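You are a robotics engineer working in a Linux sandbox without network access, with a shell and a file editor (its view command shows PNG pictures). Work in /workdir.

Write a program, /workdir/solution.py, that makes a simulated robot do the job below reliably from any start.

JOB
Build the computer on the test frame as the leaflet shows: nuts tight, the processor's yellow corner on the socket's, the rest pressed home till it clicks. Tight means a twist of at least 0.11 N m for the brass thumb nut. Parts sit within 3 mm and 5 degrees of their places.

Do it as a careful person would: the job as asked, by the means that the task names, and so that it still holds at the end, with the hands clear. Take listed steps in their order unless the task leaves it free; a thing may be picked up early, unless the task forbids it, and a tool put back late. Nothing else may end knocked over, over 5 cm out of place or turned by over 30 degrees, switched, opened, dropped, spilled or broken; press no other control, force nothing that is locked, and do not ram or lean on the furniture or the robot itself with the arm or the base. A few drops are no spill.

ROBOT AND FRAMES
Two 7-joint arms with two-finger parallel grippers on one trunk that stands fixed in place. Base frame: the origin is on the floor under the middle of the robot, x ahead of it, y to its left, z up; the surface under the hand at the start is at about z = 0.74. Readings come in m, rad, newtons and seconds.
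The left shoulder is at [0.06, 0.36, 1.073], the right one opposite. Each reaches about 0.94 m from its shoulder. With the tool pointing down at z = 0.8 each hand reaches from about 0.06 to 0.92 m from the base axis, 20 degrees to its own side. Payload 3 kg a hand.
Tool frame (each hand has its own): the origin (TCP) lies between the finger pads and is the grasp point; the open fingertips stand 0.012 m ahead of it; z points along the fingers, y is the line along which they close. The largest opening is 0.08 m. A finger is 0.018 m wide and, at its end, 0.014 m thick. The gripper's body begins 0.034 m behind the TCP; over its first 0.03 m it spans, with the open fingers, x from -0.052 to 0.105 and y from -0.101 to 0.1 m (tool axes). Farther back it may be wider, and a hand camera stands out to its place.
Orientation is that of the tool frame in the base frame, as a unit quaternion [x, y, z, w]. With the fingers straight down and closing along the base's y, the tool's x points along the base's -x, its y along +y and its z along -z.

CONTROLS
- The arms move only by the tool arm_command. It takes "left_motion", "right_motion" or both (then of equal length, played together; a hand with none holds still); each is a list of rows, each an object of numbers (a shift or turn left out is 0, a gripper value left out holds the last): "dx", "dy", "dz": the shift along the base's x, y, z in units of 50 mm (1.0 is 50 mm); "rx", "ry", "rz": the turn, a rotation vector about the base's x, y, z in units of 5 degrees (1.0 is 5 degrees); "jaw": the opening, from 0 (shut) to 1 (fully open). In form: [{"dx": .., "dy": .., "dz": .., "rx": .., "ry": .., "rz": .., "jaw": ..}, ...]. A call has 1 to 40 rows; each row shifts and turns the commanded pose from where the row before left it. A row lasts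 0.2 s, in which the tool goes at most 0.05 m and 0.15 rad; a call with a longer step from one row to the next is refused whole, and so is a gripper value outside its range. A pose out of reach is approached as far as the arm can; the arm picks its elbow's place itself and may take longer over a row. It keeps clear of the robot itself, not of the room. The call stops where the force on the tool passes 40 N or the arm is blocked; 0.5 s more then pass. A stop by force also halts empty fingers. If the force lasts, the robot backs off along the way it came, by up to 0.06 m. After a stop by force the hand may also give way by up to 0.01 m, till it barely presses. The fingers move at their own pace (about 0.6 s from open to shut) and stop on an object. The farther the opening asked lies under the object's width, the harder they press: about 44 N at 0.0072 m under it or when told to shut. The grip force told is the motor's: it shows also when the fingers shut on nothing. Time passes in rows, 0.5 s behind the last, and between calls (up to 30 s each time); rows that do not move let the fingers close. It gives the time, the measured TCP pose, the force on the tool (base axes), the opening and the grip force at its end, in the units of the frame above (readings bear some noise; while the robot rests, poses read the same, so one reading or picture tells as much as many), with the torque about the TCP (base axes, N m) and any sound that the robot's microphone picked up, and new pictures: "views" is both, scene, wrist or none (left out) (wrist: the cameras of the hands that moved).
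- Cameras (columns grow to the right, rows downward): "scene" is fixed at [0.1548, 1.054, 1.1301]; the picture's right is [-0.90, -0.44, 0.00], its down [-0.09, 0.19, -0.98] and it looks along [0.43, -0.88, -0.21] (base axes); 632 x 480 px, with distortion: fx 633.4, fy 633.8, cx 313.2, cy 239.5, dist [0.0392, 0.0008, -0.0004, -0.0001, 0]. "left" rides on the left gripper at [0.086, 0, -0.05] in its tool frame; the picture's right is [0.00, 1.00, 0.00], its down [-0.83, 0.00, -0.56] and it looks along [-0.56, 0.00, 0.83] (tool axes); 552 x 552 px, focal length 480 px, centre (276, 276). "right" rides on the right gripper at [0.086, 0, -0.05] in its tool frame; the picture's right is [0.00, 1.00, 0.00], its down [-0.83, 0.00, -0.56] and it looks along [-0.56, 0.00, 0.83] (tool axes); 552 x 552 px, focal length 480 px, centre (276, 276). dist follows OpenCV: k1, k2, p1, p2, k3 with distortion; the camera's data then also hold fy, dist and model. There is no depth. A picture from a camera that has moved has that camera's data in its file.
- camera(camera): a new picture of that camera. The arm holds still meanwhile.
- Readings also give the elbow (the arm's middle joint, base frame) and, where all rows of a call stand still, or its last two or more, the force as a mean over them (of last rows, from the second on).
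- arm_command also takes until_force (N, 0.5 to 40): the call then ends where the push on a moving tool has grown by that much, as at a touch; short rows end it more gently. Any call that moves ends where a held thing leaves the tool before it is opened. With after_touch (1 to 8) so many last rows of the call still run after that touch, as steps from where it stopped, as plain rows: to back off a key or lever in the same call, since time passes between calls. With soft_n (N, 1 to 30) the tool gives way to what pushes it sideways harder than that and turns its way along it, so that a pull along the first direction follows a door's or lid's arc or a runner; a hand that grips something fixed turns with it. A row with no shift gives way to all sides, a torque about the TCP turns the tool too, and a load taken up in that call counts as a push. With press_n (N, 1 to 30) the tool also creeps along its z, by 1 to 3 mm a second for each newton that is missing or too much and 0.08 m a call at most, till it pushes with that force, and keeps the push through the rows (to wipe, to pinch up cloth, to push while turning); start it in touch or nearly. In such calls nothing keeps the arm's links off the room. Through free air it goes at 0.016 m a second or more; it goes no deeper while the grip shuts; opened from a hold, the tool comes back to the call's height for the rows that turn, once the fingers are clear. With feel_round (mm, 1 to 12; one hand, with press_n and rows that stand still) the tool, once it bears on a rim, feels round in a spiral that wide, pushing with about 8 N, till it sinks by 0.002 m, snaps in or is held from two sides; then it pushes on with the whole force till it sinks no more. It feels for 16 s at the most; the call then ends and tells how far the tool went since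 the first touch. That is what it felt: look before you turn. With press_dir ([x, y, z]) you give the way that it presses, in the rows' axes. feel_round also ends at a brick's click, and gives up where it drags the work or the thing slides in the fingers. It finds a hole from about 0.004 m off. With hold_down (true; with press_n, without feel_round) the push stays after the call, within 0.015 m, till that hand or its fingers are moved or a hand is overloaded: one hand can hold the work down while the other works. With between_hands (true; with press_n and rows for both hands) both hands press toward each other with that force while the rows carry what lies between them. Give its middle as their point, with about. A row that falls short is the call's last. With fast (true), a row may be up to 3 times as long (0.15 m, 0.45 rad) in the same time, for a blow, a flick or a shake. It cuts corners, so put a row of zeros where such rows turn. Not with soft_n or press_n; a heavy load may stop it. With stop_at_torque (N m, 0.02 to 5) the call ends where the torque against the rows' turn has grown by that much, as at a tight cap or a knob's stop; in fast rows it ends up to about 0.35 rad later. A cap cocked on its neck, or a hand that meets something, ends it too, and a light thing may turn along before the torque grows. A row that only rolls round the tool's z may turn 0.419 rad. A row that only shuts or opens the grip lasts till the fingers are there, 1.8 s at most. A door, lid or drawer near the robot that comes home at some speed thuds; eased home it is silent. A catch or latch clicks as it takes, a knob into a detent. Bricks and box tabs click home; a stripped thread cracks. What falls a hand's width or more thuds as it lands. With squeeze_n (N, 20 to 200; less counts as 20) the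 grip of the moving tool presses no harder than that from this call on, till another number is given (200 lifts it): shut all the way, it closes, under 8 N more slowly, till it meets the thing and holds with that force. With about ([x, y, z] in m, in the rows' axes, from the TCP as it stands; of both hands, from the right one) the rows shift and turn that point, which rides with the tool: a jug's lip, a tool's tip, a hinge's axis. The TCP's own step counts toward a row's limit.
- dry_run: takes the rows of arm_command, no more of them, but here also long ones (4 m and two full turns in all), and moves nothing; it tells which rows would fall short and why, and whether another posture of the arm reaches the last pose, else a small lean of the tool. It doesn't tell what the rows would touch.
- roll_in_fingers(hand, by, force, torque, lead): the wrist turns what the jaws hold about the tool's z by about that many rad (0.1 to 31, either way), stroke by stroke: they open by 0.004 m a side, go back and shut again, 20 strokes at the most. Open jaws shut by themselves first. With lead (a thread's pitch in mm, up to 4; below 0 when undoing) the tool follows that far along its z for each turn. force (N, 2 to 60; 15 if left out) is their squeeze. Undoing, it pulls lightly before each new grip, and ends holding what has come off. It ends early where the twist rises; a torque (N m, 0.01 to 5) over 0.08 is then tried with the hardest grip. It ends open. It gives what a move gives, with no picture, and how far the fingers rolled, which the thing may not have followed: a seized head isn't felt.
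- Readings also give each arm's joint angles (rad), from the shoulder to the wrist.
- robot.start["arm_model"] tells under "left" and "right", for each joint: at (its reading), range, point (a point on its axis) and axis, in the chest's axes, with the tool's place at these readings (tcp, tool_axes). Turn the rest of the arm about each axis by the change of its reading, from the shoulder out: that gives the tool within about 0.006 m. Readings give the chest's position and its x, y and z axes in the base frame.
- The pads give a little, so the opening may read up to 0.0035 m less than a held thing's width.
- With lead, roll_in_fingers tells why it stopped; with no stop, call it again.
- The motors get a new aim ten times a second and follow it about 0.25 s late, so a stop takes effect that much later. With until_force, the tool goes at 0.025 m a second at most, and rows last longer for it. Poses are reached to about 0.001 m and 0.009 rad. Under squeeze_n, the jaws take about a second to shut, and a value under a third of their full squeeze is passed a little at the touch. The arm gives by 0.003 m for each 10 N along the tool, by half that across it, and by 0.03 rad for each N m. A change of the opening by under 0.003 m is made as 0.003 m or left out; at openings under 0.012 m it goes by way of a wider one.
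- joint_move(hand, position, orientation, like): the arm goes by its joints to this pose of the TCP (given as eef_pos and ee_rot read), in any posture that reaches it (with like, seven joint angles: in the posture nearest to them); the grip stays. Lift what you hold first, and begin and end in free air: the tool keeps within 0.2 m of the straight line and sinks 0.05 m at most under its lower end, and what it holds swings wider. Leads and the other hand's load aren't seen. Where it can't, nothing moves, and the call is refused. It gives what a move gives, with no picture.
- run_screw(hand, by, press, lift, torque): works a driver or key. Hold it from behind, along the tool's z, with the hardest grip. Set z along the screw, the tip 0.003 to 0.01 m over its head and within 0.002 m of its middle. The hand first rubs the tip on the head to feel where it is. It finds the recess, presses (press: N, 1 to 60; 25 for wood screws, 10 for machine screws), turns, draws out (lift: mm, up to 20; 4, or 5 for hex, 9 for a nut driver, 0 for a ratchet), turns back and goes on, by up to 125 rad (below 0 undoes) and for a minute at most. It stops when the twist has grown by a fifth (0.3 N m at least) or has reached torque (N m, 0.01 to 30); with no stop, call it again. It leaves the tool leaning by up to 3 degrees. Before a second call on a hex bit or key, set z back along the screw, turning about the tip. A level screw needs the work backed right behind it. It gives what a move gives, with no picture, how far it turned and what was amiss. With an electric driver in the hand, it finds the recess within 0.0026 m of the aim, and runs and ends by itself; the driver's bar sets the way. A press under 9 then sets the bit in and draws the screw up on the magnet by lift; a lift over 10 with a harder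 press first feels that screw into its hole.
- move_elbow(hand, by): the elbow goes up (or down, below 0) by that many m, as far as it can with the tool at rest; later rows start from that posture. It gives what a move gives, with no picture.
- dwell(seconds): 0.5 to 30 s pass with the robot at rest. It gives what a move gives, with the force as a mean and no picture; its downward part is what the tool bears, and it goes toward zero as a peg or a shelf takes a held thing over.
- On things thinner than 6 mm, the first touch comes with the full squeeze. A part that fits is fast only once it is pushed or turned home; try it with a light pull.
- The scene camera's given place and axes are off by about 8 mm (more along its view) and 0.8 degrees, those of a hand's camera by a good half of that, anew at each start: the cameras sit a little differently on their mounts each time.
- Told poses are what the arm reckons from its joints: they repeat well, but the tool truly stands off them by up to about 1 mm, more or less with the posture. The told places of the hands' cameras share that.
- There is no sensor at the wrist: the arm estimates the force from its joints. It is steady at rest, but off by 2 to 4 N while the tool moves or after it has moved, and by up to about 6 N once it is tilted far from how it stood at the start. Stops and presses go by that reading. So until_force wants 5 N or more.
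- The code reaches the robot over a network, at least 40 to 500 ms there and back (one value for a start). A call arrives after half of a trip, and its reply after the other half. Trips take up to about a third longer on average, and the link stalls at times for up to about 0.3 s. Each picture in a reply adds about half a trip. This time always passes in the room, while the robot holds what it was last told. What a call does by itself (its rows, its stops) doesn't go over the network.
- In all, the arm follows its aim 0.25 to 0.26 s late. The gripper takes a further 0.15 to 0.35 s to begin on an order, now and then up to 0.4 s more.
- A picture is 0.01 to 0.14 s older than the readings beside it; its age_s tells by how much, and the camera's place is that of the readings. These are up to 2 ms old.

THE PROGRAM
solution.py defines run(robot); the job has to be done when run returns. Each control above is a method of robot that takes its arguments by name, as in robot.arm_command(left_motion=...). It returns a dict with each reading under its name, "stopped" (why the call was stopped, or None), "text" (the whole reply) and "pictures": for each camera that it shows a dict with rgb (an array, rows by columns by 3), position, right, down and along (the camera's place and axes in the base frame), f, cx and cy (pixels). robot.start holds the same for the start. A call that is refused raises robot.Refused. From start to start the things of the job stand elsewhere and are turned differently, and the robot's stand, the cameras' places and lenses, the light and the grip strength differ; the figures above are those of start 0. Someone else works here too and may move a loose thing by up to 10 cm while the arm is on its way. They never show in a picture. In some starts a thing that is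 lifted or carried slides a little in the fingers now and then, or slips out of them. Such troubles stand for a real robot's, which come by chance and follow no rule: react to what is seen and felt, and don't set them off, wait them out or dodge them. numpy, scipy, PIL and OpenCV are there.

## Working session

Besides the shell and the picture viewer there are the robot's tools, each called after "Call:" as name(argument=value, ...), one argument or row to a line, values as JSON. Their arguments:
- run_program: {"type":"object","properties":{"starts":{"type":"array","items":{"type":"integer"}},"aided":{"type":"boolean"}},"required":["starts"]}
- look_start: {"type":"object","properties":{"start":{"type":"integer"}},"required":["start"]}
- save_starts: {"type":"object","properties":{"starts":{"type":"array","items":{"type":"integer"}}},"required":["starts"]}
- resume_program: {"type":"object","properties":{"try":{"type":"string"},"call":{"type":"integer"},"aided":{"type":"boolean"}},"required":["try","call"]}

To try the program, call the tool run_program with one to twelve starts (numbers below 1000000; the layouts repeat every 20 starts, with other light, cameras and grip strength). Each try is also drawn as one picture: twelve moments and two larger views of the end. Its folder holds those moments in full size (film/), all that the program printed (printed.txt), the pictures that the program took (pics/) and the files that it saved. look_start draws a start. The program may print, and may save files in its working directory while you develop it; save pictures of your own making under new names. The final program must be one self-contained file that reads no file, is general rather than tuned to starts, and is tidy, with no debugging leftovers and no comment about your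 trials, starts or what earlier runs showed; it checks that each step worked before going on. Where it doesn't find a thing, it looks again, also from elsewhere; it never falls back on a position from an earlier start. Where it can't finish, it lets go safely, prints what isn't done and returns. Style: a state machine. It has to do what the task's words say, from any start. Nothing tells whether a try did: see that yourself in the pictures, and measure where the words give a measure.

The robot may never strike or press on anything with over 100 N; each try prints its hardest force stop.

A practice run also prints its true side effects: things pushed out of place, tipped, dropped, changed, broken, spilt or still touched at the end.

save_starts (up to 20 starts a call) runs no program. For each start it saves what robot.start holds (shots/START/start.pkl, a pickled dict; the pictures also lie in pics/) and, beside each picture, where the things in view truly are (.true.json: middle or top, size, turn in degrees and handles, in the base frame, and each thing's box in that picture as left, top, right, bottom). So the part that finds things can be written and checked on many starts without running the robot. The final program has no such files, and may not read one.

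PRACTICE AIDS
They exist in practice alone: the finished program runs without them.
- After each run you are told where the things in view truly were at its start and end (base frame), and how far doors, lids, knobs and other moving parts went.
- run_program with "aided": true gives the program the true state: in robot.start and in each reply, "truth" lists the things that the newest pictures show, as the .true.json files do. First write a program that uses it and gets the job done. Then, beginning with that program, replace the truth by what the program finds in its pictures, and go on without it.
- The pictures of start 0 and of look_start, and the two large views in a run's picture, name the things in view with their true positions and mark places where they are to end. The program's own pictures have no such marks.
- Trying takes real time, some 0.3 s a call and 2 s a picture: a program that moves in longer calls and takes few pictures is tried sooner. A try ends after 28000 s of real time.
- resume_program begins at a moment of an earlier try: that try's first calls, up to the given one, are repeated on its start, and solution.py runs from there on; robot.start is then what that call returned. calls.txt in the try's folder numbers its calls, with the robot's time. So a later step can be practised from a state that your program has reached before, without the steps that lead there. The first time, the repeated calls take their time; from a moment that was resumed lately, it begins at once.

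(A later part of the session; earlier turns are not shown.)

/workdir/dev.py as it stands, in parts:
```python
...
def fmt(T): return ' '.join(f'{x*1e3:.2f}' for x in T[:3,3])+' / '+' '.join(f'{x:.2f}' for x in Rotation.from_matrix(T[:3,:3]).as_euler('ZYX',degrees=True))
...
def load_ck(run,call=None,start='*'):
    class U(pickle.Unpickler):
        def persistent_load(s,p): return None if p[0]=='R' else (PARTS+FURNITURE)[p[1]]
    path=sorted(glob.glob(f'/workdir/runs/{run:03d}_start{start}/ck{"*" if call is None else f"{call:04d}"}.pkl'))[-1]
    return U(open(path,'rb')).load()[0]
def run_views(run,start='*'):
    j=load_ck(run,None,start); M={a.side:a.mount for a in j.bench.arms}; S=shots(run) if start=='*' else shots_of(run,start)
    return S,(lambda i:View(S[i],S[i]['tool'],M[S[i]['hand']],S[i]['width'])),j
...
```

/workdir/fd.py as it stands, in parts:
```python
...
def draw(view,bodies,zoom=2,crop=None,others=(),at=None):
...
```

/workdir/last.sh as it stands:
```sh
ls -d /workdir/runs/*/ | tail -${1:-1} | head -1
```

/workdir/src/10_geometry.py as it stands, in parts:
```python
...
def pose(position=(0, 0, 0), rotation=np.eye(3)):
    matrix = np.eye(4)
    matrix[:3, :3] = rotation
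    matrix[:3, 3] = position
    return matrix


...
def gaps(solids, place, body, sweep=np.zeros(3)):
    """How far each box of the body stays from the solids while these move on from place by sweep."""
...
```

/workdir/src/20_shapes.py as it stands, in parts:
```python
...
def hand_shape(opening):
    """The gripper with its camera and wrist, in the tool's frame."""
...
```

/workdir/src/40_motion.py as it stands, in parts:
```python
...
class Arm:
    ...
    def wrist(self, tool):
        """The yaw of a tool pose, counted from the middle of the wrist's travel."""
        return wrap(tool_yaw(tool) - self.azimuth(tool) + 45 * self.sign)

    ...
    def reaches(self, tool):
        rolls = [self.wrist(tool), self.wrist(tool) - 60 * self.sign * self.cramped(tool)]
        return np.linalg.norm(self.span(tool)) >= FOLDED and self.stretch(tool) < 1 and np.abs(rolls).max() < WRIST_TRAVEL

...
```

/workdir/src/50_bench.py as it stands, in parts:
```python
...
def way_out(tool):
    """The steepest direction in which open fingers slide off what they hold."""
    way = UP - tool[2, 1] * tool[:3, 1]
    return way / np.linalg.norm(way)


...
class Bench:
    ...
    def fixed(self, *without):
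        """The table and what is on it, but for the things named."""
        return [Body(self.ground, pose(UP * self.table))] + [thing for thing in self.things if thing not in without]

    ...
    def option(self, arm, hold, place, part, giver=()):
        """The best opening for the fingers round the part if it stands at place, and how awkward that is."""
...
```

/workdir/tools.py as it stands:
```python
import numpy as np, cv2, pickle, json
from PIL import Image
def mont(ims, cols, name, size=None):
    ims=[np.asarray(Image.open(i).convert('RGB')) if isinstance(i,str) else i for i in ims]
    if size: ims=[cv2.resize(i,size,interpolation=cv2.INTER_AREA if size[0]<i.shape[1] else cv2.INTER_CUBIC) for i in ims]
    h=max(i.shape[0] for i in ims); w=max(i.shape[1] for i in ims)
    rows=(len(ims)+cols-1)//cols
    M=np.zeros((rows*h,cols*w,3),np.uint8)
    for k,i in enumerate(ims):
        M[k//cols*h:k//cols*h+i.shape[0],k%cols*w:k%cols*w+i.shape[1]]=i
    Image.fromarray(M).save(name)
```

```bash
cd /workdir && cat src/40_motion.py src/50_bench.py; cat dev.py ed.py lg.sh tr.sh
```

```text
# ---------------------------------------------------------------- arms

FULL_OPENING = 0.08
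WRIST_TRAVEL = 152.0
ARM_LENGTH, WRIST_OFFSET, HAND_LENGTH = 0.712, 0.088, 0.2104
FOLDED, CRAMPED = 0.26, 0.31    # from shoulder to wrist: the least, and where the elbow has to swing in


class Arm:
    """One arm, moved to absolute poses, with what it holds."""

    def __init__(self, robot, side):
        self.robot, self.side = robot, side
        self.sign = 1 if side == "left" else -1
        self.shoulder = np.array(robot.start["arm_model"][side]["point"][0]) + robot.start["chest position"]
        self.clicked = self.calibrated = False
        self.load = self.hold = self.grip = self.likeness = None
        self.note(robot.start)
        self.aim, self.mount = self.pose, Mount(self.picture, self.pose)

    def note(self, reply):
        side = self.side
        self.pose = pose(reply[side + "_eef_pos"], Rotation.from_quat(reply[side + "_ee_rot"]).as_matrix())
        self.force, self.opening = np.array(reply[side + "_force"]), reply[side + "_grip_width"]
        self.joints, self.elbow = np.array(reply[side + "_joint angles"]), np.array(reply[side + "_elbow"])
        self.text, self.stopped, self.picture = reply["text"], reply["stopped"], reply["pictures"].get(side)
        for sound in re.findall(r"snap|pop", " ".join(re.findall(r"heard:.*", self.text))):
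            self.clicked = sound == "snap"
        if self.load:
            self.load.pose = self.pose @ self.grip

    def azimuth(self, tool):
        return heading(tool[:3, 3] - self.shoulder)

    def wrist(self, tool):
        """The yaw of a tool pose, counted from the middle of the wrist's travel."""
        return wrap(tool_yaw(tool) - self.azimuth(tool) + 45 * self.sign)

    def stretch(self, tool):
        """The share of the arm's length that a tool pose needs."""
        x, y, z = self.span(tool) @ tool[:3, :3]
        return np.hypot(np.hypot(x, y) - WRIST_OFFSET, z) / ARM_LENGTH

    def span(self, tool):
        """The way from the shoulder to the wrist."""
        return tool[:3, 3] - HAND_LENGTH * tool[:3, 2] - self.shoulder

    def cramped(self, tool):
        return np.linalg.norm(self.span(tool)[:2]) < CRAMPED

    def reaches(self, tool):
        rolls = [self.wrist(tool), self.wrist(tool) - 60 * self.sign * self.cramped(tool)]
        return np.linalg.norm(self.span(tool)) >= FOLDED and self.stretch(tool) < 1 and np.abs(rolls).max() < WRIST_TRAVEL

    def unfolded(self, tool):
        """The tool pose, moved out from the shoulder if the arm cannot fold up so far."""
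        span = self.span(tool)
        scale = np.sqrt(max(FOLDED ** 2 - span[2] ** 2, 0)) / np.linalg.norm(span[:2])
        return shifted(tool, span * [1, 1, 0] * max(scale - 1, 0))

    def holds(self, width):
        return -4.5 * MM < self.opening - width < 2 * MM and self.opening > width / 3

    def play(self, path, jaw=None, **options):
        """Runs rows through these poses. False if the call ended early."""
        steps = []
        for start, goal in zip([self.aim] + path, path):
            twist = difference(goal, start)
            count = int(np.linalg.norm(twist[:3]) / 0.049) + 1
            row = dict(zip(("dx", "dy", "dz", "rx", "ry", "rz"), (twist / spread(50, 50, 50, 5, 5, 5) / count).tolist()))
            if jaw is not None:
                row["jaw"] = float(np.clip(jaw / FULL_OPENING, 0, 1))
            steps += [(row, nudged(start, twist * (k + 1) / count)) for k in range(count)]
        for first in range(0, len(steps), 40):
            rows, places = zip(*steps[first:first + 40])
            self.note(self.robot.arm_command(**{self.side + "_motion": list(rows)}, **options))
            self.aim = places[-1]
            if self.stopped or "out of reach" in self.text:
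                self.aim = self.pose
                return False
        if "press_n" in options:
            self.aim = self.pose
        elif np.linalg.norm(self.force) < 5 and not options:
            self.aim = shifted(self.aim, (self.pose[:3, 3] - self.aim[:3, 3]) / 2)
        return True

    def path(self, start, goals, step=0.04):
        """Straight ways through the goals, turning the way round that the wrist allows."""
        way = []
        for goal in goals:
            yaw = self.wrist(goal) - self.wrist(start) + wrap(self.azimuth(goal) - self.azimuth(start))
            rest = Rotation.from_matrix(turn("z", -yaw) @ goal[:3, :3] @ start[:3, :3].T).as_rotvec()
            shift = goal[:3, 3] - start[:3, 3]
            count = int(max(np.linalg.norm(shift) / step, (abs(np.radians(yaw)) + np.linalg.norm(rest)) / 0.14)) + 1
            way += [pose(start[:3, 3] + shift * s, turn("z", yaw * s) @ spin(rest * s) @ start[:3, :3])
                    for s in np.arange(1, count + 1) / count] + [goal]
            start = goal
        return [self.unfolded(place) for place in way]

    def move(self, *goals, step=0.04, **options):
        if not self.play(self.path(self.aim, goals, step), **options):
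            raise Trouble(f"the {self.side} hand was stopped on its way")

    def settle(self, goal, points=np.zeros((1, 3)), within=0.7 * MM):
        """Corrects the tool's pose till the points (in its frame) are where the goal has them."""
        goal = self.unfolded(goal)
        for _ in range(8):
            if np.linalg.norm((apply(goal, points) - apply(self.pose, points))[:, :2], axis=1).max() < within:
                break
            self.move(goal)

    def set_jaws(self, opening):
        self.play([self.aim], jaw=opening)

    def press(self, force, rows=12, **options):
        """Creeps down till the hand bears on something with that force."""
        self.play([self.aim] * rows, press_n=force, press_dir=[0, 0, -1], **options)

    def roll(self, angle, torque):
        """One stroke on a thumb nut: how far the fingers rolled, and whether they met the torque."""
        self.note(self.robot.roll_in_fingers(hand=self.side, by=angle, force=15, torque=torque, lead=THREAD_LEAD))
        self.aim = self.pose
        rolled = re.search(r"fingers rolled: (-?[\d.]+)", self.text)
        return float(rolled[1]) if rolled else 0.0, "rose to the torque" in self.text

    def roll_to(self, goal):
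        """Rolls the open hand round its own axis, then makes up the rest of the way."""
        angle = np.radians(self.wrist(self.aim) - self.wrist(goal))
        shares = np.linspace(0, 1, int(abs(angle) / 0.4) + 2)[1:]
        if not self.play([self.aim @ pose(rotation=spin(UP * angle * share)) for share in shares] + [goal, goal]):
            raise Trouble(f"the {self.side} hand was stopped on its way")

    def untwist(self, roomy):
        """Brings the upper arm back to its plain posture, or without room for that just the elbow back up."""
        if self.cramped(self.pose) or tilt(self.pose) < 130:
            return
        aside = turn("z", heading(self.span(self.pose)))[:, 1]
        if roomy and not -0.3 < self.joints[2] < 0.8:
            like = np.r_[-self.sign * np.radians(self.azimuth(self.pose)) - 0.3, self.joints[1], 0.3, self.joints[3], 0.2, self.joints[5:]]
            quaternion = Rotation.from_matrix(self.aim[:3, :3]).as_quat()
            with suppress(self.robot.Refused):
                self.note(self.robot.joint_move(hand=self.side, position=self.aim[:3, 3].tolist(),
                                                orientation=quaternion.tolist(), like=like.tolist()))
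                self.aim = self.pose
        elif abs((self.elbow - self.shoulder) @ aside) > 0.15:
            self.note(self.robot.move_elbow(hand=self.side, by=0.3))

    def look(self):
        self.note(self.robot.arm_command(**{self.side + "_motion": [{}]}, views="wrist"))
        return View(self.picture, self.pose, self.mount, self.opening)

    def viewpoint(self, target, distance, rotation, above=0.0):
        """The tool pose from which a point shows in the picture's middle, or so many degrees above it."""
        ray = self.mount.told[:3, :3] @ turn("x", above)[:, 2]
        return pose(target - rotation @ (self.mount.told[:3, 3] + distance * ray), rotation)


# ---------------------------------------------------------------- the bench

TABLE_HEIGHT = 0.74
TABLE = Shape([box(500, 0, 3000, 3000, -50, 0)])
UNEXPLORED = Shape([box(500, 0, 3000, 3000, -50, 290)])
TRAVEL_GAP = 12 * MM
ELBOW_ROOM = 0.38

Option = namedtuple("Option", "cost arm hold opening place")
NO_OPTION = Option(np.inf, None, None, None, None)
Plan = namedtuple("Plan", "pick meeting seating", defaults=[NO_OPTION] * 2)


def cheapest(options):
    return min(options, key=lambda option: option.cost, default=NO_OPTION)


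def feasible(options):
    return sorted((option for option in options if option.cost < np.inf), key=lambda option: option.cost)


def way_out(tool):
    """The steepest direction in which open fingers slide off what they hold."""
    way = UP - tool[2, 1] * tool[:3, 1]
    return way / np.linalg.norm(way)


def crowding(room):
    """Near zero with room all round, more for each thing that is close, endless at a touch."""
    return (np.exp(-room / (2 * MM)) + 0.05 * np.exp(-room / (10 * MM))).sum() if room.min() > 0 else np.inf


class Bench:
    """What is known to be on the table, and how the hands get about among it."""

    def __init__(self, robot):
        self.arms = [Arm(robot, side) for side in ("left", "right")]
        self.table, self.ground = TABLE_HEIGHT, UNEXPLORED
        self.things = []
        self.chance, self.whim = np.random.default_rng(0), 0.0

    def other(self, arm):
        return self.arms[arm is self.arms[0]]

    def all(self, kind):
        return [thing for thing in self.things if thing.kind is kind]

    def sure(self, kind):
        return [thing for thing in self.all(kind) if thing.score >= SURE]

    def forget(self, thing):
        self.things = [other for other in self.things if other is not thing]

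    def without(self, thing, *instead):
        """The bench as it would be with a thing gone or replaced."""
        bench = copy(self)
        bench.things = [other for other in self.things if other is not thing] + list(instead)
        return bench

    def around(self, arm, *without):
        """Everything but this arm's hand, its load and the things named."""
        other = self.other(arm)
        return [Body(hand_shape(other.opening), other.pose)] + [thing for thing in self.things if thing not in (arm.load, *without)]

    def fixed(self, *without):
        """The table and what is on it, but for the things named."""
        return [Body(self.ground, pose(UP * self.table))] + [thing for thing in self.things if thing not in without]

    def room(self, arm, tool, opening=None):
        """The least gap round the hand and its load at a tool pose."""
        moving = [(hand_shape(max(arm.opening, opening or 0)).solids, tool)]
        if arm.load:
            moving.append((arm.load.shape.solids, tool @ arm.grip))
        bodies = self.around(arm)[:1] + self.fixed(arm.load)
        return min(gaps(*solids, body).min() for body in bodies for solids in moving)

    # ------------------------------------------------------------ choosing holds

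    def option(self, arm, hold, place, part, giver=()):
        """The best opening for the fingers round the part if it stands at place, and how awkward that is."""
        tool = place @ hold.pose
        if tool[2, 2] > -0.7 or not arm.reaches(tool):
            return NO_OPTION
        widest = hand_shape(FULL_OPENING).solids
        bodies = [body for body in [*self.fixed(part), *giver] if gaps(widest, tool, body, UP * 0.06).min() < 0.04]
        cost = hold.cost + 0.1 * (arm.wrist(tool) / WRIST_TRAVEL) ** 4 + 0.3 * arm.stretch(tool) ** 12
        across, unseen = -arm.sign * tool[1, 3] - 0.15, apply(inverse(hold.pose), part.shape.points)[:, 0].max() - 0.07
        cost += 0.2 * arm.cramped(tool) + 3 * max(across, 0) + 10 * max(unseen, 0) + self.whim * self.chance.random()
        options = []
        for margin in np.array([6, 4, 2.5, 1.6]) * MM:
            opening = min(hold.width + 2 * margin, FULL_OPENING)
            room = [gaps(hand_shape(opening).solids, tool, body, way_out(tool) * 0.06) for body in bodies]
            options.append(Option(cost + crowding(np.concatenate(room + [[margin, margin]])), arm, hold, opening, place))
        return cheapest(options)

    def seating(self, held, part, seat):
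        """The best of the part's like turns on its seat, sooner the one that it has."""
        options = []
        for k in range(part.kind.turns):
            option = self.option(held.arm, held.hold, seat @ offset(yaw=360 * k / part.kind.turns), part)
            if option.cost < np.inf:
                options.append(option._replace(cost=option.cost + abs(difference(option.place, held.place)[5]) / 15))
        return cheapest(options)

    def direct(self, pick, part, seat):
        return Plan(pick, seating=self.seating(pick, part, seat))

    def relayed(self, pick, part, seat):
        """The plan in which the part, held from its side, is shown upright to the other hand."""
        giver, taker, options = pick.arm, self.other(pick.arm), []
        if abs(pick.hold.pose[2, 2]) > 0.4:
            return Plan(pick)
        rotation = turn("z", -90 * giver.sign - heading(pick.hold.pose[:3, 2]))
        for shift in product((-0.04, -0.1), (0.0, 0.08, 0.16, -0.08), (0.2, 0.25)):
            place = pose(seat[:3, 3] * [1, 1, 0] + UP * self.table + shift, rotation)
            hand = Body(hand_shape(pick.hold.width), place @ pick.hold.pose)
            bodies = self.fixed(part)
            if giver.stretch(hand.pose) < 0.95 and all(gaps(hand.shape.solids, hand.pose, b).min() > 0.025 for b in bodies):
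                options += [self.option(taker, hold, place, part, [hand]) for hold in part.kind.holds]
            if cheapest(options).cost < 1:
                break
        for meeting in feasible(options)[:8]:
            seating = self.seating(meeting, part, seat)
            if seating.cost < np.inf:
                return Plan(pick, meeting, seating._replace(cost=meeting.cost + seating.cost))
        return Plan(pick)

    def picks(self, part):
        return feasible([self.option(arm, hold, part.pose, part) for arm in self.arms for hold in part.kind.holds])

    def plan(self, part, seat):
        """How best to pick the part up and, if it can be done from that hold, to get it onto its seat."""
        picks = self.picks(part)
        for planner in (self.direct, self.relayed):
            best, least = None, np.inf
            for pick in picks:
                plan = planner(pick, part, seat) if pick.cost < least else Plan(pick)
                if pick.cost + plan.seating.cost < least:
                    best, least = plan, pick.cost + plan.seating.cost
            if best:
                return best
        return Plan(cheapest(picks))

    def blocker(self, part, seat, plan):
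        """A loose part that can be taken out of the way, and without which there would be a better plan."""
        for thing in sorted(self.things, key=lambda thing: apart(thing.pose, part.pose)):
            if thing.kind in PARTS and thing is not part and gaps(part.shape.solids, part.pose, thing).min() < 0.04 and self.picks(thing):
                if not plan.pick.arm or self.without(thing).plan(part, seat).seating.arm:
                    return thing
        return None

    def free_place(self, arm, part, seat):
        """A roomy place in a tray for the held part to lie as it did: if may be, one from which it can get to the seat."""
        options, bodies = [], self.fixed(part)
        for tray, yaw in product(self.all(BOARD_TRAY) + self.all(PARTS_TRAY), (0, 90)):
            rest = resting(part.shape, turn("z", yaw) @ part.pose[:3, :3])
            for x, y in product(np.arange(-90, 91, 30), np.arange(-110, 111, 27.5)):
                place = shifted(rest, (tray.pose @ offset(x, y))[:3, 3])
                room = [gaps(part.shape.solids, raised(place, 2 * MM), body, UP * 0.1) for body in bodies]
                cost = crowding(np.concatenate(room) / 5) + max(either.stretch(place @ arm.hold.pose) for either in self.arms) ** 8
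                if cost < np.inf:
                    option = self.option(arm, arm.hold, place, part)
                    options.append(option._replace(cost=option.cost + cost + yaw / 900))
        for option in feasible(options)[:30] * (seat is not None):
            laid = Thing(part.kind, option.place)
            if self.without(part, laid).plan(laid, seat).seating.arm:
                return option
        return cheapest(options)

    # ------------------------------------------------------------ getting about

    def carry(self, arm, goal, opening=None):
        """Takes the hand, with what it holds, up, across and down to the goal, as low as is safe."""
        start = arm.aim
        low, high = sorted((start[2, 3], goal[2, 3]))
        for height, detour in product([*high + np.arange(0, 0.36, 0.01), *np.arange(high, low, -0.03)[1:], low], (0.0, 0.12)):
            up, over = raised(start, max(height - start[2, 3], 0)), raised(goal, height - goal[2, 3])
            across = [shifted(up, [-detour, 0, 0]), shifted(over, [-detour, 0, 0])] * (detour > 0) + [over]
            if all(arm.stretch(p) < 1 and self.room(arm, p, opening) > TRAVEL_GAP for p in [up] + arm.path(up, across)):
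                if opening is not None and height > start[2, 3]:
                    arm.move(up)
                    up = arm.aim
                arm.move(up, *across, goal, jaw=opening)
                return arm.untwist(not arm.load and self.room(arm, goal) > 0.07)
        raise Trouble(f"there is no free way for the {arm.side} hand")

    def above(self, arm, tool, opening=None):
        """The tool pose, or the nearest above it with room all round."""
        for height in np.arange(0, 0.2, 0.005):
            if self.room(arm, raised(tool, height), opening) > TRAVEL_GAP:
                return raised(tool, height)
        raise Trouble(f"there is no room for the {arm.side} hand")

    def park(self, arm, beside):
        """Takes the hand off to its own side of a place, unless it is there."""
        if (arm.pose[1, 3] - beside[1]) * arm.sign < ELBOW_ROOM:
            spot = [np.clip(beside[0], 0.42, 0.5), beside[1] + (ELBOW_ROOM + 0.04) * arm.sign, self.table + 0.24]
            self.carry(arm, self.above(arm, pose(spot, facing(0))))

    def make_way(self, arm, target):
        """Gets the other hand, if it is empty, out of this one's way to the target."""
        if not self.other(arm).load:
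            self.park(self.other(arm), target)

    def travel(self, arm, tool, opening=None):
        """Takes the hand to the tool pose, or as near above it as there is room; close to the shoulder, from farther out."""
        self.make_way(arm, tool[:3, 3])
        if arm.cramped(tool) and not arm.load and (arm.joints[2] < -0.3 or not arm.cramped(arm.pose) and apart(tool, arm.pose) > 0.15):
            porch = np.r_[arm.shoulder[:2], self.table + 0.22] + turn("z", arm.azimuth(tool))[:, 0] * (CRAMPED + 0.07)
            self.carry(arm, self.above(arm, pose(porch, facing(tool_yaw(tool))), opening), opening)
        self.carry(arm, self.above(arm, tool, opening), opening)

    def vantage(self, arm, target, distance, yaw=0.0, lean=34.0):
        """The free pose in easy reach, most like the one asked for, from which the camera looks at the target."""
        self.make_way(arm, target)
        turns = product((0, 30, -30, 60, -60, 90, -90, 135, -135, 180), (0, -12, -24, -36, -48), (1, 0.85, 1.2))
        for swing, tip, scale in sorted(turns, key=lambda t: abs(t[0]) / 60 - t[1] / 12 + 8 * abs(t[2] - 1)):
            tool = arm.viewpoint(target, distance * scale, facing(yaw + swing, lean + tip))
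            if arm.reaches(tool) and 0.31 < arm.stretch(tool) < 0.97 and self.room(arm, tool, FULL_OPENING) > 2 * TRAVEL_GAP:
                return tool
        return None
import pickle, sys, glob, time, re
for f in sorted(glob.glob('/workdir/src/*.py')):
    exec(compile(open(f).read(),f,'exec'))
Colour._missing_=classmethod(lambda c,v:c.PURPLE)
class Rec:
    """Development only: logs every call and keeps the pictures."""
    def __init__(s,robot):
        s._r=robot; s.start=robot.start; s.Refused=robot.Refused; s.shots=[]; s.f=open('log.txt','w'); s.n=0; s.tag=''; s.strict=True; s.h='left'; s.w={h:robot.start.get(h+'_grip_width') for h in('left','right')}
    def log(s,*a): print(*a,file=s.f,flush=True)
    def __getattr__(s,name):
        fn=getattr(s._r,name)
        def call(**k):
            try: rep=fn(**k)
            except s._r.Refused as e:
                s.log('REFUSED',name,str(e)[:300]); raise
            s.n+=1
            for h in s.w: s.w[h]=rep.get(h+'_grip_width',s.w[h])
            h=k.get('hand') or k.get('camera') or ('left' if 'left_motion' in k else 'right' if 'right_motion' in k else s.h); s.h=h
            opts={a:(b if not a.endswith('motion') else len(b)) for a,b in k.items() if a not in('hand','camera')}
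            if name=='move_elbow': s.log('    elbow',rep[h+'_elbow'],rep[h+'_joint angles'])
            ex=[l[:260] for l in rep['text'].split('\n') if not l.startswith(('left_','right_','chest','time','left joints','right joints','pictures','truth','stops so far'))]
            if 'truth' in rep: s.truth=rep['truth']
            if name=='camera': s.log(f'#{s.n} camera {h}')
            elif k.get('views')=='wrist':
                p=dict(rep['pictures'][h]); p.update(hand=h,width=s.w[h],tag=s.tag,truth=rep.get('truth'),call=s.n,tool=pose(rep[h+'_eef_pos'],Rotation.from_quat(rep[h+'_ee_rot']).as_matrix())); s.shots.append(p)
                s.log(f'#{s.n} shot {len(s.shots)-1} {h} {s.tag}')
            elif name=='dry_run': s.log(f'#{s.n} dry',rep['text'][:160].replace('\n',' | '))
            else:
                R=Rotation.from_quat(rep[h+'_ee_rot']).as_matrix()@DOWN
                e=Rotation.from_matrix(R).as_euler('ZYX',degrees=True)
                s.log(f"#{s.n} t={rep['time']:.0f} {h[0]} {name[:4]} {' '.join(f'{a[-6:]}={b:.3g}' if isinstance(b,float) else f'{a[-6:]}={b}' for a,b in opts.items())} | {' '.join(f'{x*1e3:.1f}' for x in rep[h+'_eef_pos'])} ypr {e[0]:.1f} {e[1]:.1f} {e[2]:.1f} F {rep[h+'_force']} T {rep[h+'_wrist_torque']} w {rep[h+'_grip_width']*1e3:.1f}/{rep[h+'_grip_force']:.0f}",*ex)
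            if s.strict and 'passed its limit' in rep['text']: raise SystemError('force stop')
            return rep
        return call
    def save(s): pickle.dump(s.shots,open('shots.pkl','wb'))
def fmt(T): return ' '.join(f'{x*1e3:.2f}' for x in T[:3,3])+' / '+' '.join(f'{x:.2f}' for x in Rotation.from_matrix(T[:3,:3]).as_euler('ZYX',degrees=True))
def fd(t): return ' '.join(f'{x*1e3:.2f}' for x in t[:3])+' / '+' '.join(f'{x:.2f}' for x in np.degrees(t[3:]))
def main(fn):
    def run(robot):
        r=Rec(robot)
        try: fn(r)
        except SystemError as e: r.log('ABORT',e)
        finally: r.save()
    return run

def views_of(S,mount): return [View(s,s['tool'],mount,s['width']) for s in S]
def shots(run): return pickle.load(open(glob.glob(f'/workdir/runs/{run:03d}_*')[0]+'/shots.pkl','rb'))
import warnings; warnings.filterwarnings('ignore',message='Gimbal')
def load_ck(run,call=None,start='*'):
    class U(pickle.Unpickler):
        def persistent_load(s,p): return None if p[0]=='R' else (PARTS+FURNITURE)[p[1]]
    path=sorted(glob.glob(f'/workdir/runs/{run:03d}_start{start}/ck{"*" if call is None else f"{call:04d}"}.pkl'))[-1]
    return U(open(path,'rb')).load()[0]
def run_views(run,start='*'):
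    j=load_ck(run,None,start); M={a.side:a.mount for a in j.bench.arms}; S=shots(run) if start=='*' else shots_of(run,start)
    return S,(lambda i:View(S[i],S[i]['tool'],M[S[i]['hand']],S[i]['width'])),j
def shots_of(run,start): return pickle.load(open(f'/workdir/runs/{run:03d}_start{start}/shots.pkl','rb'))
def sub(p,*pairs):
    import glob
    p=glob.glob('/workdir/src/'+p+'*.py')[0] if p.isdigit() else p
    s=open(p).read()
    for a,b in zip(pairs[::2],pairs[1::2]):
        assert s.count(a)==1,(p,a,s.count(a)); s=s.replace(a,b)
    open(p,'w').write(s)
def between(p,a,b,new):
    import glob
    p=glob.glob('/workdir/src/'+p+'*.py')[0] if p.isdigit() else p
    s=open(p).read(); i=s.index(a); j=s.index(b,i+1) if b else len(s); open(p,'w').write(s[:i]+new+s[j:])
#!/bin/bash
# the log without the robot calls, save for remarkable ones
d=$1; [ -d "$d" ] || d=$(ls -d /workdir/runs/$(printf %03d $((10#${1:-0})))_* 2>/dev/null); [ -d "$d" ] || d=$(/workdir/last.sh)
grep -E '^[^#]|stopped|heard|reach|REFUSED|feel' $d/log.txt | sed -E 's/ T \[[^]]*\]//' | cut -c1-${2:-230}
#!/bin/bash
# troubles of a batch, with the lines before them
for d in /workdir/runs/$(printf %03d $1)_start${2:-*}; do echo "##### $d"; /workdir/lg.sh $d ${W:-190} | grep -v "settled\|follow\|detect\|elbow\|move by" | grep -B${3:-3} "TROUBLE\|Traceback\|REFUSED\|passed its limit\|set_aside\|^END" | grep -v '^--'; done
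```

```bash
cd /workdir && ls runs/034_start53/ck07* && ./lg.sh runs/034_start53 200 | grep -n "power module" | head -20; ./lg.sh runs/034_start53 200 | awk '/== find:power/{f=1} f' | head -70
```

```text
runs/034_start53/ck0707.pkl
runs/034_start53/ck0712.pkl
runs/034_start53/ck0723.pkl
runs/034_start53/ck0728.pkl
runs/034_start53/ck0731.pkl
runs/034_start53/ck0739.pkl
runs/034_start53/ck0743.pkl
runs/034_start53/ck0751.pkl
runs/034_start53/ck0755.pkl
runs/034_start53/ck0769.pkl
runs/034_start53/ck0773.pkl
runs/034_start53/ck0788.pkl
runs/034_start53/ck0791.pkl
17:    detect power module [('402.45 -423.10 749.75 / -91.13 90.00 0.00', 0.82), ('402.45 -423.10 749.75 / -91.12 90.00 0.00', 0.82), ('398.39 -423.22 749.75 / -91.00 90.00 0.00', 0.71), ('400.75 -466.39
325:== find:power module try 0 real 2264 call 728
326:== pick:power module try 0 real 2268 call 731
333:== recover:power module try 1 real 2280 call 739
334:== find:power module try 1 real 2280 call 739
336:== pick:power module try 1 real 2286 call 743
343:== recover:power module try 2 real 2297 call 751
344:== find:power module try 2 real 2297 call 751
345:== pick:power module try 2 real 2303 call 755
353:== set_aside:power module try 2 real 2315 call 764
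356:== find:power module try 3 real 2321 call 769
358:== pick:power module try 3 real 2329 call 773
366:== set_aside:power module try 3 real 2344 call 783
369:== find:power module try 4 real 2350 call 788
371:== pick:power module try 4 real 2357 call 791
379:== set_aside:power module try 4 real 2374 call 802
382:== find:power module try 5 real 2381 call 807
383:== pick:power module try 5 real 2388 call 810
391:== set_aside:power module try 5 real 2403 call 819
393:== recover:power module try 6 real 2403 call 819
== find:power module try 0 real 2264 call 728
== pick:power module try 0 real 2268 call 731
    plan none | none | none
    examine memory module 1v 0.64 @ 340.15 -400.17 743.75 / -90.73 -0.01 0.05 d 0.54 0.21 -0.75 / -0.01 -0.05 -0.07 0.2s
    examine memory module 2v 0.49/0.39 @ 340.14 -400.37 744.23 / -90.67 0.01 -0.04 d -0.01 -0.20 0.48 / 0.02 0.09 0.06 0.1s
    examine memory module 2v 0.49/0.45 @ 340.07 -400.42 744.33 / -90.66 0.03 -0.09 d -0.07 -0.05 0.10 / 0.02 0.05 0.02 0.1s
#739 t=2298 r arm_ motion=2 | 339.3 -401.0 816.5 ypr -0.8 0.3 0.1 F [0.5, 0.6, -0.2] w 17.9/0 right hand out of reach, approached as far as the arm can: row 1 (row 1: the arm would meet the robot's bo
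!! TROUBLE pick the right hand was stopped on its way
== recover:power module try 1 real 2280 call 739
== find:power module try 1 real 2280 call 739
    detect graphics card [('497.37 -509.10 743.50 / -90.83 0.00 0.00', 0.21), ('497.19 -502.18 743.50 / -90.88 0.00 0.00', 0.21)] 1.1s
== pick:power module try 1 real 2286 call 743
    plan none | none | none
    examine memory module 1v 0.58 @ 339.90 -400.18 744.21 / -90.62 0.01 -0.09 d 0.20 0.21 -0.12 / -0.02 0.00 0.03 0.3s
    examine memory module 2v 0.53/0.46 @ 339.76 -400.29 744.21 / -90.68 0.11 -0.12 d -0.14 -0.11 -0.01 / 0.11 0.03 -0.06 0.1s
    examine memory module 2v 0.54/0.48 @ 339.73 -400.27 744.25 / -90.67 0.19 -0.15 d -0.03 0.01 0.04 / 0.08 0.03 0.01 0.1s
#751 t=2325 r arm_ motion=2 | 339.8 -400.8 813.5 ypr -0.6 0.3 0.1 F [0.4, 0.5, 2.1] w 17.1/0 right hand out of reach, approached as far as the arm can: row 1 (row 1: the arm would meet the robot's bod
!! TROUBLE pick the right hand was stopped on its way
== recover:power module try 2 real 2297 call 751
== find:power module try 2 real 2297 call 751
== pick:power module try 2 real 2303 call 755
    plan none | none | none
    examine memory module 1v 0.61 @ 340.36 -401.19 744.17 / -90.63 0.14 -0.23 d 0.90 -0.96 -0.07 / -0.05 0.08 -0.04 0.3s
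    examine memory module 2v 0.48/0.38 @ 339.95 -401.18 744.30 / -90.64 0.12 -0.23 d -0.41 0.01 0.13 / -0.03 0.00 -0.01 0.1s
    examine memory module 2v 0.49/0.42 @ 339.77 -401.15 744.46 / -90.67 0.12 -0.31 d -0.18 0.02 0.16 / 0.00 0.08 -0.03 0.1s
    settled 0.34 0.01 0.06 / 0.35 -0.04 -0.10
    settled 0.24 -0.02 0.46 / 0.35 -0.04 -0.10
    grip -0.24 -0.18 -0.56 / -0.18 -0.03 0.20 334
== set_aside:power module try 2 real 2315 call 764
    settled 0.10 -0.40 -0.20 / 0.00 -0.00 -0.00
    on seat memory module 154.88 -39.57 -14.21 / 2.16 -0.06 -0.31 0.49
== find:power module try 3 real 2321 call 769
    detect graphics card [('496.64 -504.05 743.50 / -90.67 0.00 0.00', 0.23)] 1.2s
== pick:power module try 3 real 2329 call 773
    plan none | none | none
    examine memory module 1v 0.65 @ 340.58 -400.10 744.95 / -90.60 -0.09 -0.24 d -0.77 1.55 -7.01 / -0.03 -0.07 -0.07 0.7s
    examine memory module 2v 0.61/0.58 @ 340.50 -400.37 745.10 / -90.57 -0.03 -0.40 d -0.09 -0.27 0.16 / 0.06 0.16 0.03 0.1s
    examine memory module 2v 0.62/0.60 @ 340.44 -400.37 745.02 / -90.57 0.01 -0.41 d -0.06 0.00 -0.08 / 0.04 0.01 0.01 0.1s
    settled -0.04 -0.04 0.13 / 0.13 0.07 0.01
    settled -0.14 -0.34 0.13 / 0.24 0.07 0.01
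    grip -0.04 -0.14 -0.13 / -0.01 -0.07 -0.13 385
== set_aside:power module try 3 real 2344 call 783
    settled -0.50 0.00 -0.20 / -0.11 0.00 -0.11
    on seat memory module 153.67 -39.36 -14.15 / 2.48 -0.12 -0.41 0.62
== find:power module try 4 real 2350 call 788
    detect graphics card [('496.48 -503.81 743.50 / -90.76 0.00 0.00', 0.22), ('497.46 -509.06 743.50 / -90.65 0.00 0.00', 0.22)] 1.0s
== pick:power module try 4 real 2357 call 791
    plan none | none | none
    examine memory module 1v 0.67 @ 340.13 -400.39 744.79 / -90.75 -0.14 -0.37 d -0.97 1.05 -7.23 / -0.02 -0.04 -0.09 0.6s
    examine memory module 2v 0.61/0.55 @ 340.19 -400.43 744.82 / -90.71 -0.10 -0.31 d 0.06 -0.04 0.03 / 0.04 -0.06 0.04 0.1s
    examine memory module 2v 0.63/0.58 @ 340.17 -400.42 744.67 / -90.70 -0.07 -0.20 d -0.02 0.01 -0.15 / 0.04 -0.11 0.01 0.1s
    settled -0.12 -0.67 -0.52 / 0.16 -0.25 0.10
    settled -0.22 -0.31 -0.02 / 0.16 0.09 0.10
    grip -0.22 -0.16 0.02 / -0.01 -0.21 -0.14 276
== set_aside:power module try 4 real 2374 call 802
    settled 0.10 -0.30 -0.30 / 0.00 0.00 0.00
    on seat memory module 153.66 -39.39 -18.35 / 2.27 -0.36 -0.32 0.63
== find:power module try 5 real 2381 call 807
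== pick:power module try 5 real 2388 call 810
    plan none | none | none
    examine memory module 1v 0.64 @ 339.58 -400.13 744.05 / -90.75 -0.29 -0.25 d -0.04 1.12 -3.78 / 0.06 -0.07 -0.20 0.7s
    examine memory module 2v 0.60/0.56 @ 339.66 -400.20 744.45 / -90.61 -0.13 -0.18 d 0.08 -0.07 0.40 / 0.16 -0.07 0.14 0.1s
    examine memory module 2v 0.63/0.62 @ 339.73 -400.15 744.31 / -90.59 -0.01 -0.03 d 0.06 0.05 -0.14 / 0.13 -0.15 0.02 0.1s
    settled 0.24 0.08 0.59 / -0.00 0.49 0.21
    settled 0.54 -0.22 0.09 / 0.11 0.37 0.10
    grip 0.64 -0.19 0.01 / -0.10 -0.37 -0.07 385
== set_aside:power module try 5 real 2403 call 819
!! TROUBLE set_aside there is no place to lay the memory module down
== recover:power module try 6 real 2403 call 819
== set_aside:power module try 6 real 2403 call 819
```

```bash
cd /workdir && cat fd.py; cat ik.py | head -60; ls runs | tail -30; du -sh runs; df -h /workdir | tail -1
```

```text
from dev import *
from tools import *
def draw(view,bodies,zoom=2,crop=None,others=(),at=None):
    im=cv2.resize(view.rgb,None,fx=zoom,fy=zoom,interpolation=cv2.INTER_CUBIC); allp=[]
    for b in bodies:
        P=apply(b.pose,b.shape.points); s=view.sees(P,list(bodies)+list(others)); u=(view.project(P[s])+0.5)*zoom-0.5; allp.append(u)
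        for x,y in u: cv2.circle(im,(int(round(x*16)),int(round(y*16))),14,(255,0,255),-1,cv2.LINE_AA,4)
    if crop:
        u=np.concatenate(allp); c=((u.min(0)+u.max(0))/2).astype(int) if len(u) else np.array([276*zoom]*2)
        if at is not None: c=((view.project(np.array([at]))[0]+.5)*zoom).astype(int)
        c=np.clip(c,crop//2,552*zoom-crop//2); im=im[c[1]-crop//2:c[1]+crop//2,c[0]-crop//2:c[0]+crop//2]
    return im
src=open('/workdir/fitdims.py').read(); exec(src[src.index('def dims'):])
from dev import *
class Kin:
    def __init__(s,m): s.m={k:np.array(v) for k,v in m.items()}; s.base=np.array([0,0,1.0728])
    def fk(s,q):
        T=np.eye(4); P=[]
        for a,p,d in zip(s.m['axis'],s.m['point'],q-s.m['at']):
            P.append(apply(T,p)+s.base); R=spin(a/np.linalg.norm(a)*d); T=T@pose(p-R@p,R)
        return shifted(T@pose(s.m['tcp'],s.m['tool_axes'].T),s.base),P
    def ik(s,tool,psi,q0):
        c=tool[:3,3]-.2104*tool[:3,2]; sh=s.m['point'][0]+s.base
        w=c+turn('z',heading(sh-c)+psi)[:,0]*.088
        def f(q):
            T,P=s.fk(q); return np.r_[difference(T,tool)*[1,1,1,.3,.3,.3],(P[4]-w)[:2]]
        r=least_squares(f,q0); return r.x,np.abs(r.fun).max(),s.fk(r.x)[1]
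if __name__=='__main__':
    st=pickle.load(open('/workdir/shots/0/start.pkl','rb')); K=Kin(st['arm_model']['right'])
    print(fmt(K.fk(np.array([0.504, -0.154, -0.878, 3.021, -0.496, 0.255, -1.443]))[0]))
    for z in (.765,.81,.9):
      tool=pose([.305,-.466,z],facing(89))
      for sg in (1,-1):
        q=np.array([-.4,-.2,0,3.0,0,.2,-1.5])
        for psi in np.arange(0,121,15)*sg:
            q,e,P=K.ik(tool,psi,q); print(z,psi,np.round(q,2),round(e,4),np.round(P[3],3))
026_start25
026_start26
026_start27
026_start28
026_start29
026_start31
026_start32
027_start20
027_start24
027_start27
027_start30
028_start34
029_start27
029_start30
029_start34
029_start35
030_start33
030_start34
030_start35
030_start36
031_start33
032_start33
033_start33
033_start34
033_start35
033_start36
034_start40
034_start47
034_start52
034_start53
6.9G	runs
/dev/vda        252G  8.6G   73G  11% /
```

```bash
cd /workdir && cat tools.py | head -40; cat > t.py <<'E'
from fd import *
S,V,j=run_views(34,53)
j=load_ck(34,731,53)
for t in j.bench.things: print(t.kind.name,fmt(t.pose),round(float(t.score),2))
i=[k for k,s in enumerate(S) if s['call']<=731][-1]
v=V(i); cv2.imwrite('v.png',draw(v,[t for t in j.bench.things if t.kind in PARTS],2)[...,::-1])
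p=j.part
for arm in j.bench.arms:
  for h in p.kind.holds:
    tool=p.pose@h.pose
    if tool[2,2]>-.7: continue
    o=j.bench.option(arm,h,p.pose,p)
    if arm.side=='right': print(arm.side,fmt(h.pose),h.width,arm.reaches(tool),round(arm.wrist(tool)),o.cost,[ (getattr(getattr(b,'kind',0),'name','t'),round(1e3*gaps(hand_shape(h.width+.0032).solids,tool,b,way_out(tool)*.06).min(),1)) for b in j.bench.fixed(p) if gaps(hand_shape(h.width+.0032).solids,tool,b,way_out(tool)*.06).min()<.001])
E
python3 t.py
```

```text
import numpy as np, cv2, pickle, json
from PIL import Image
def mont(ims, cols, name, size=None):
    ims=[np.asarray(Image.open(i).convert('RGB')) if isinstance(i,str) else i for i in ims]
    if size: ims=[cv2.resize(i,size,interpolation=cv2.INTER_AREA if size[0]<i.shape[1] else cv2.INTER_CUBIC) for i in ims]
    h=max(i.shape[0] for i in ims); w=max(i.shape[1] for i in ims)
    rows=(len(ims)+cols-1)//cols
    M=np.zeros((rows*h,cols*w,3),np.uint8)
    for k,i in enumerate(ims):
        M[k//cols*h:k//cols*h+i.shape[0],k%cols*w:k%cols*w+i.shape[1]]=i
    Image.fromarray(M).save(name)
computer 391.14 -174.06 765.67 / -92.93 0.00 0.00 0.59
component tray 393.12 -455.94 740.00 / -90.62 0.00 0.00 0.92
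mainboard tray 389.68 114.77 740.00 / -91.43 0.00 0.00 0.64
leaflet 675.00 -170.43 872.17 / -92.34 0.00 61.70 0.4
power module 404.03 -423.12 749.75 / -91.45 90.00 0.00 0.82
memory module 340.15 -360.30 744.50 / -90.64 0.00 0.00 0.55
memory module 339.61 -400.37 744.50 / -90.66 0.00 0.00 0.53
graphics card 497.32 -502.88 743.50 / -90.43 0.00 0.00 0.31
right -8.30 0.00 17.00 / 0.00 90.00 0.00 0.051500000000000004 True -123 inf [('graphics card', np.float64(-15.5))]
right -8.30 0.00 17.00 / 180.00 -90.00 0.00 0.051500000000000004 True 57 inf [('graphics card', np.float64(-15.5))]
right -8.30 0.00 22.00 / 0.00 90.00 0.00 0.051500000000000004 True -123 inf [('graphics card', np.float64(-15.5))]
right -8.30 0.00 22.00 / 180.00 -90.00 0.00 0.051500000000000004 True 57 inf [('graphics card', np.float64(-15.5))]
right -8.30 0.00 13.00 / 0.00 90.00 0.00 0.051500000000000004 True -124 inf [('graphics card', np.float64(-15.5))]
right -8.30 0.00 13.00 / 180.00 -90.00 0.00 0.051500000000000004 True 56 inf [('graphics card', np.float64(-15.5))]
right -11.00 0.00 17.00 / 0.00 90.00 0.00 0.051500000000000004 True -123 inf [('graphics card', np.float64(-15.5))]
right -11.00 0.00 17.00 / 180.00 -90.00 0.00 0.051500000000000004 True 57 inf [('graphics card', np.float64(-15.5))]
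right -11.00 0.00 22.00 / 0.00 90.00 0.00 0.051500000000000004 True -123 inf [('graphics card', np.float64(-15.5))]
right -11.00 0.00 22.00 / 180.00 -90.00 0.00 0.051500000000000004 True 57 inf [('graphics card', np.float64(-15.5))]
right -11.00 0.00 13.00 / 0.00 90.00 0.00 0.051500000000000004 True -124 inf [('graphics card', np.float64(-15.5))]
right -11.00 0.00 13.00 / 180.00 -90.00 0.00 0.051500000000000004 True 56 inf [('graphics card', np.float64(-15.5))]
right -8.30 0.00 16.85 / -90.00 0.00 -90.00 0.0337 True -33 inf [('component tray', np.float64(-6.9)), ('memory module', np.float64(-5.7))]
right -8.30 0.00 16.85 / 90.00 0.00 90.00 0.0337 True 147 inf [('component tray', np.float64(-6.9)), ('memory module', np.float64(-5.7)), ('graphics card', np.float64(-19.5))]
right -8.30 12.00 16.85 / -90.00 0.00 -90.00 0.0337 True -34 inf [('component tray', np.float64(-6.9)), ('memory module', np.float64(0.3))]
right -8.30 12.00 16.85 / 90.00 0.00 90.00 0.0337 True 146 inf [('component tray', np.float64(-6.9)), ('memory module', np.float64(0.3)), ('graphics card', np.float64(-21.7))]
right -8.30 -12.00 16.85 / -90.00 0.00 -90.00 0.0337 True -33 inf [('component tray', np.float64(-6.9)), ('memory module', np.float64(-6.0))]
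right -8.30 -12.00 16.85 / 90.00 0.00 90.00 0.0337 True 147 inf [('component tray', np.float64(-6.9)), ('memory module', np.float64(-6.0)), ('graphics card', np.float64(-7.5))]
right -11.00 0.00 16.85 / -90.00 0.00 -90.00 0.0337 True -33 inf [('component tray', np.float64(-4.2)), ('memory module', np.float64(-3.9))]
right -11.00 0.00 16.85 / 90.00 0.00 90.00 0.0337 True 147 inf [('component tray', np.float64(-4.2)), ('memory module', np.float64(-3.9)), ('graphics card', np.float64(-19.5))]
right -11.00 12.00 16.85 / -90.00 0.00 -90.00 0.0337 True -34 inf [('component tray', np.float64(-4.2)), ('memory module', np.float64(0.3))]
right -11.00 12.00 16.85 / 90.00 0.00 90.00 0.0337 True 146 inf [('component tray', np.float64(-4.2)), ('memory module', np.float64(0.3)), ('graphics card', np.float64(-20.8))]
right -11.00 -12.00 16.85 / -90.00 0.00 -90.00 0.0337 True -33 inf [('component tray', np.float64(-4.2)), ('memory module', np.float64(-3.9))]
right -11.00 -12.00 16.85 / 90.00 0.00 90.00 0.0337 True 147 inf [('component tray', np.float64(-4.2)), ('memory module', np.float64(-3.9)), ('graphics card', np.float64(-7.5))]
```

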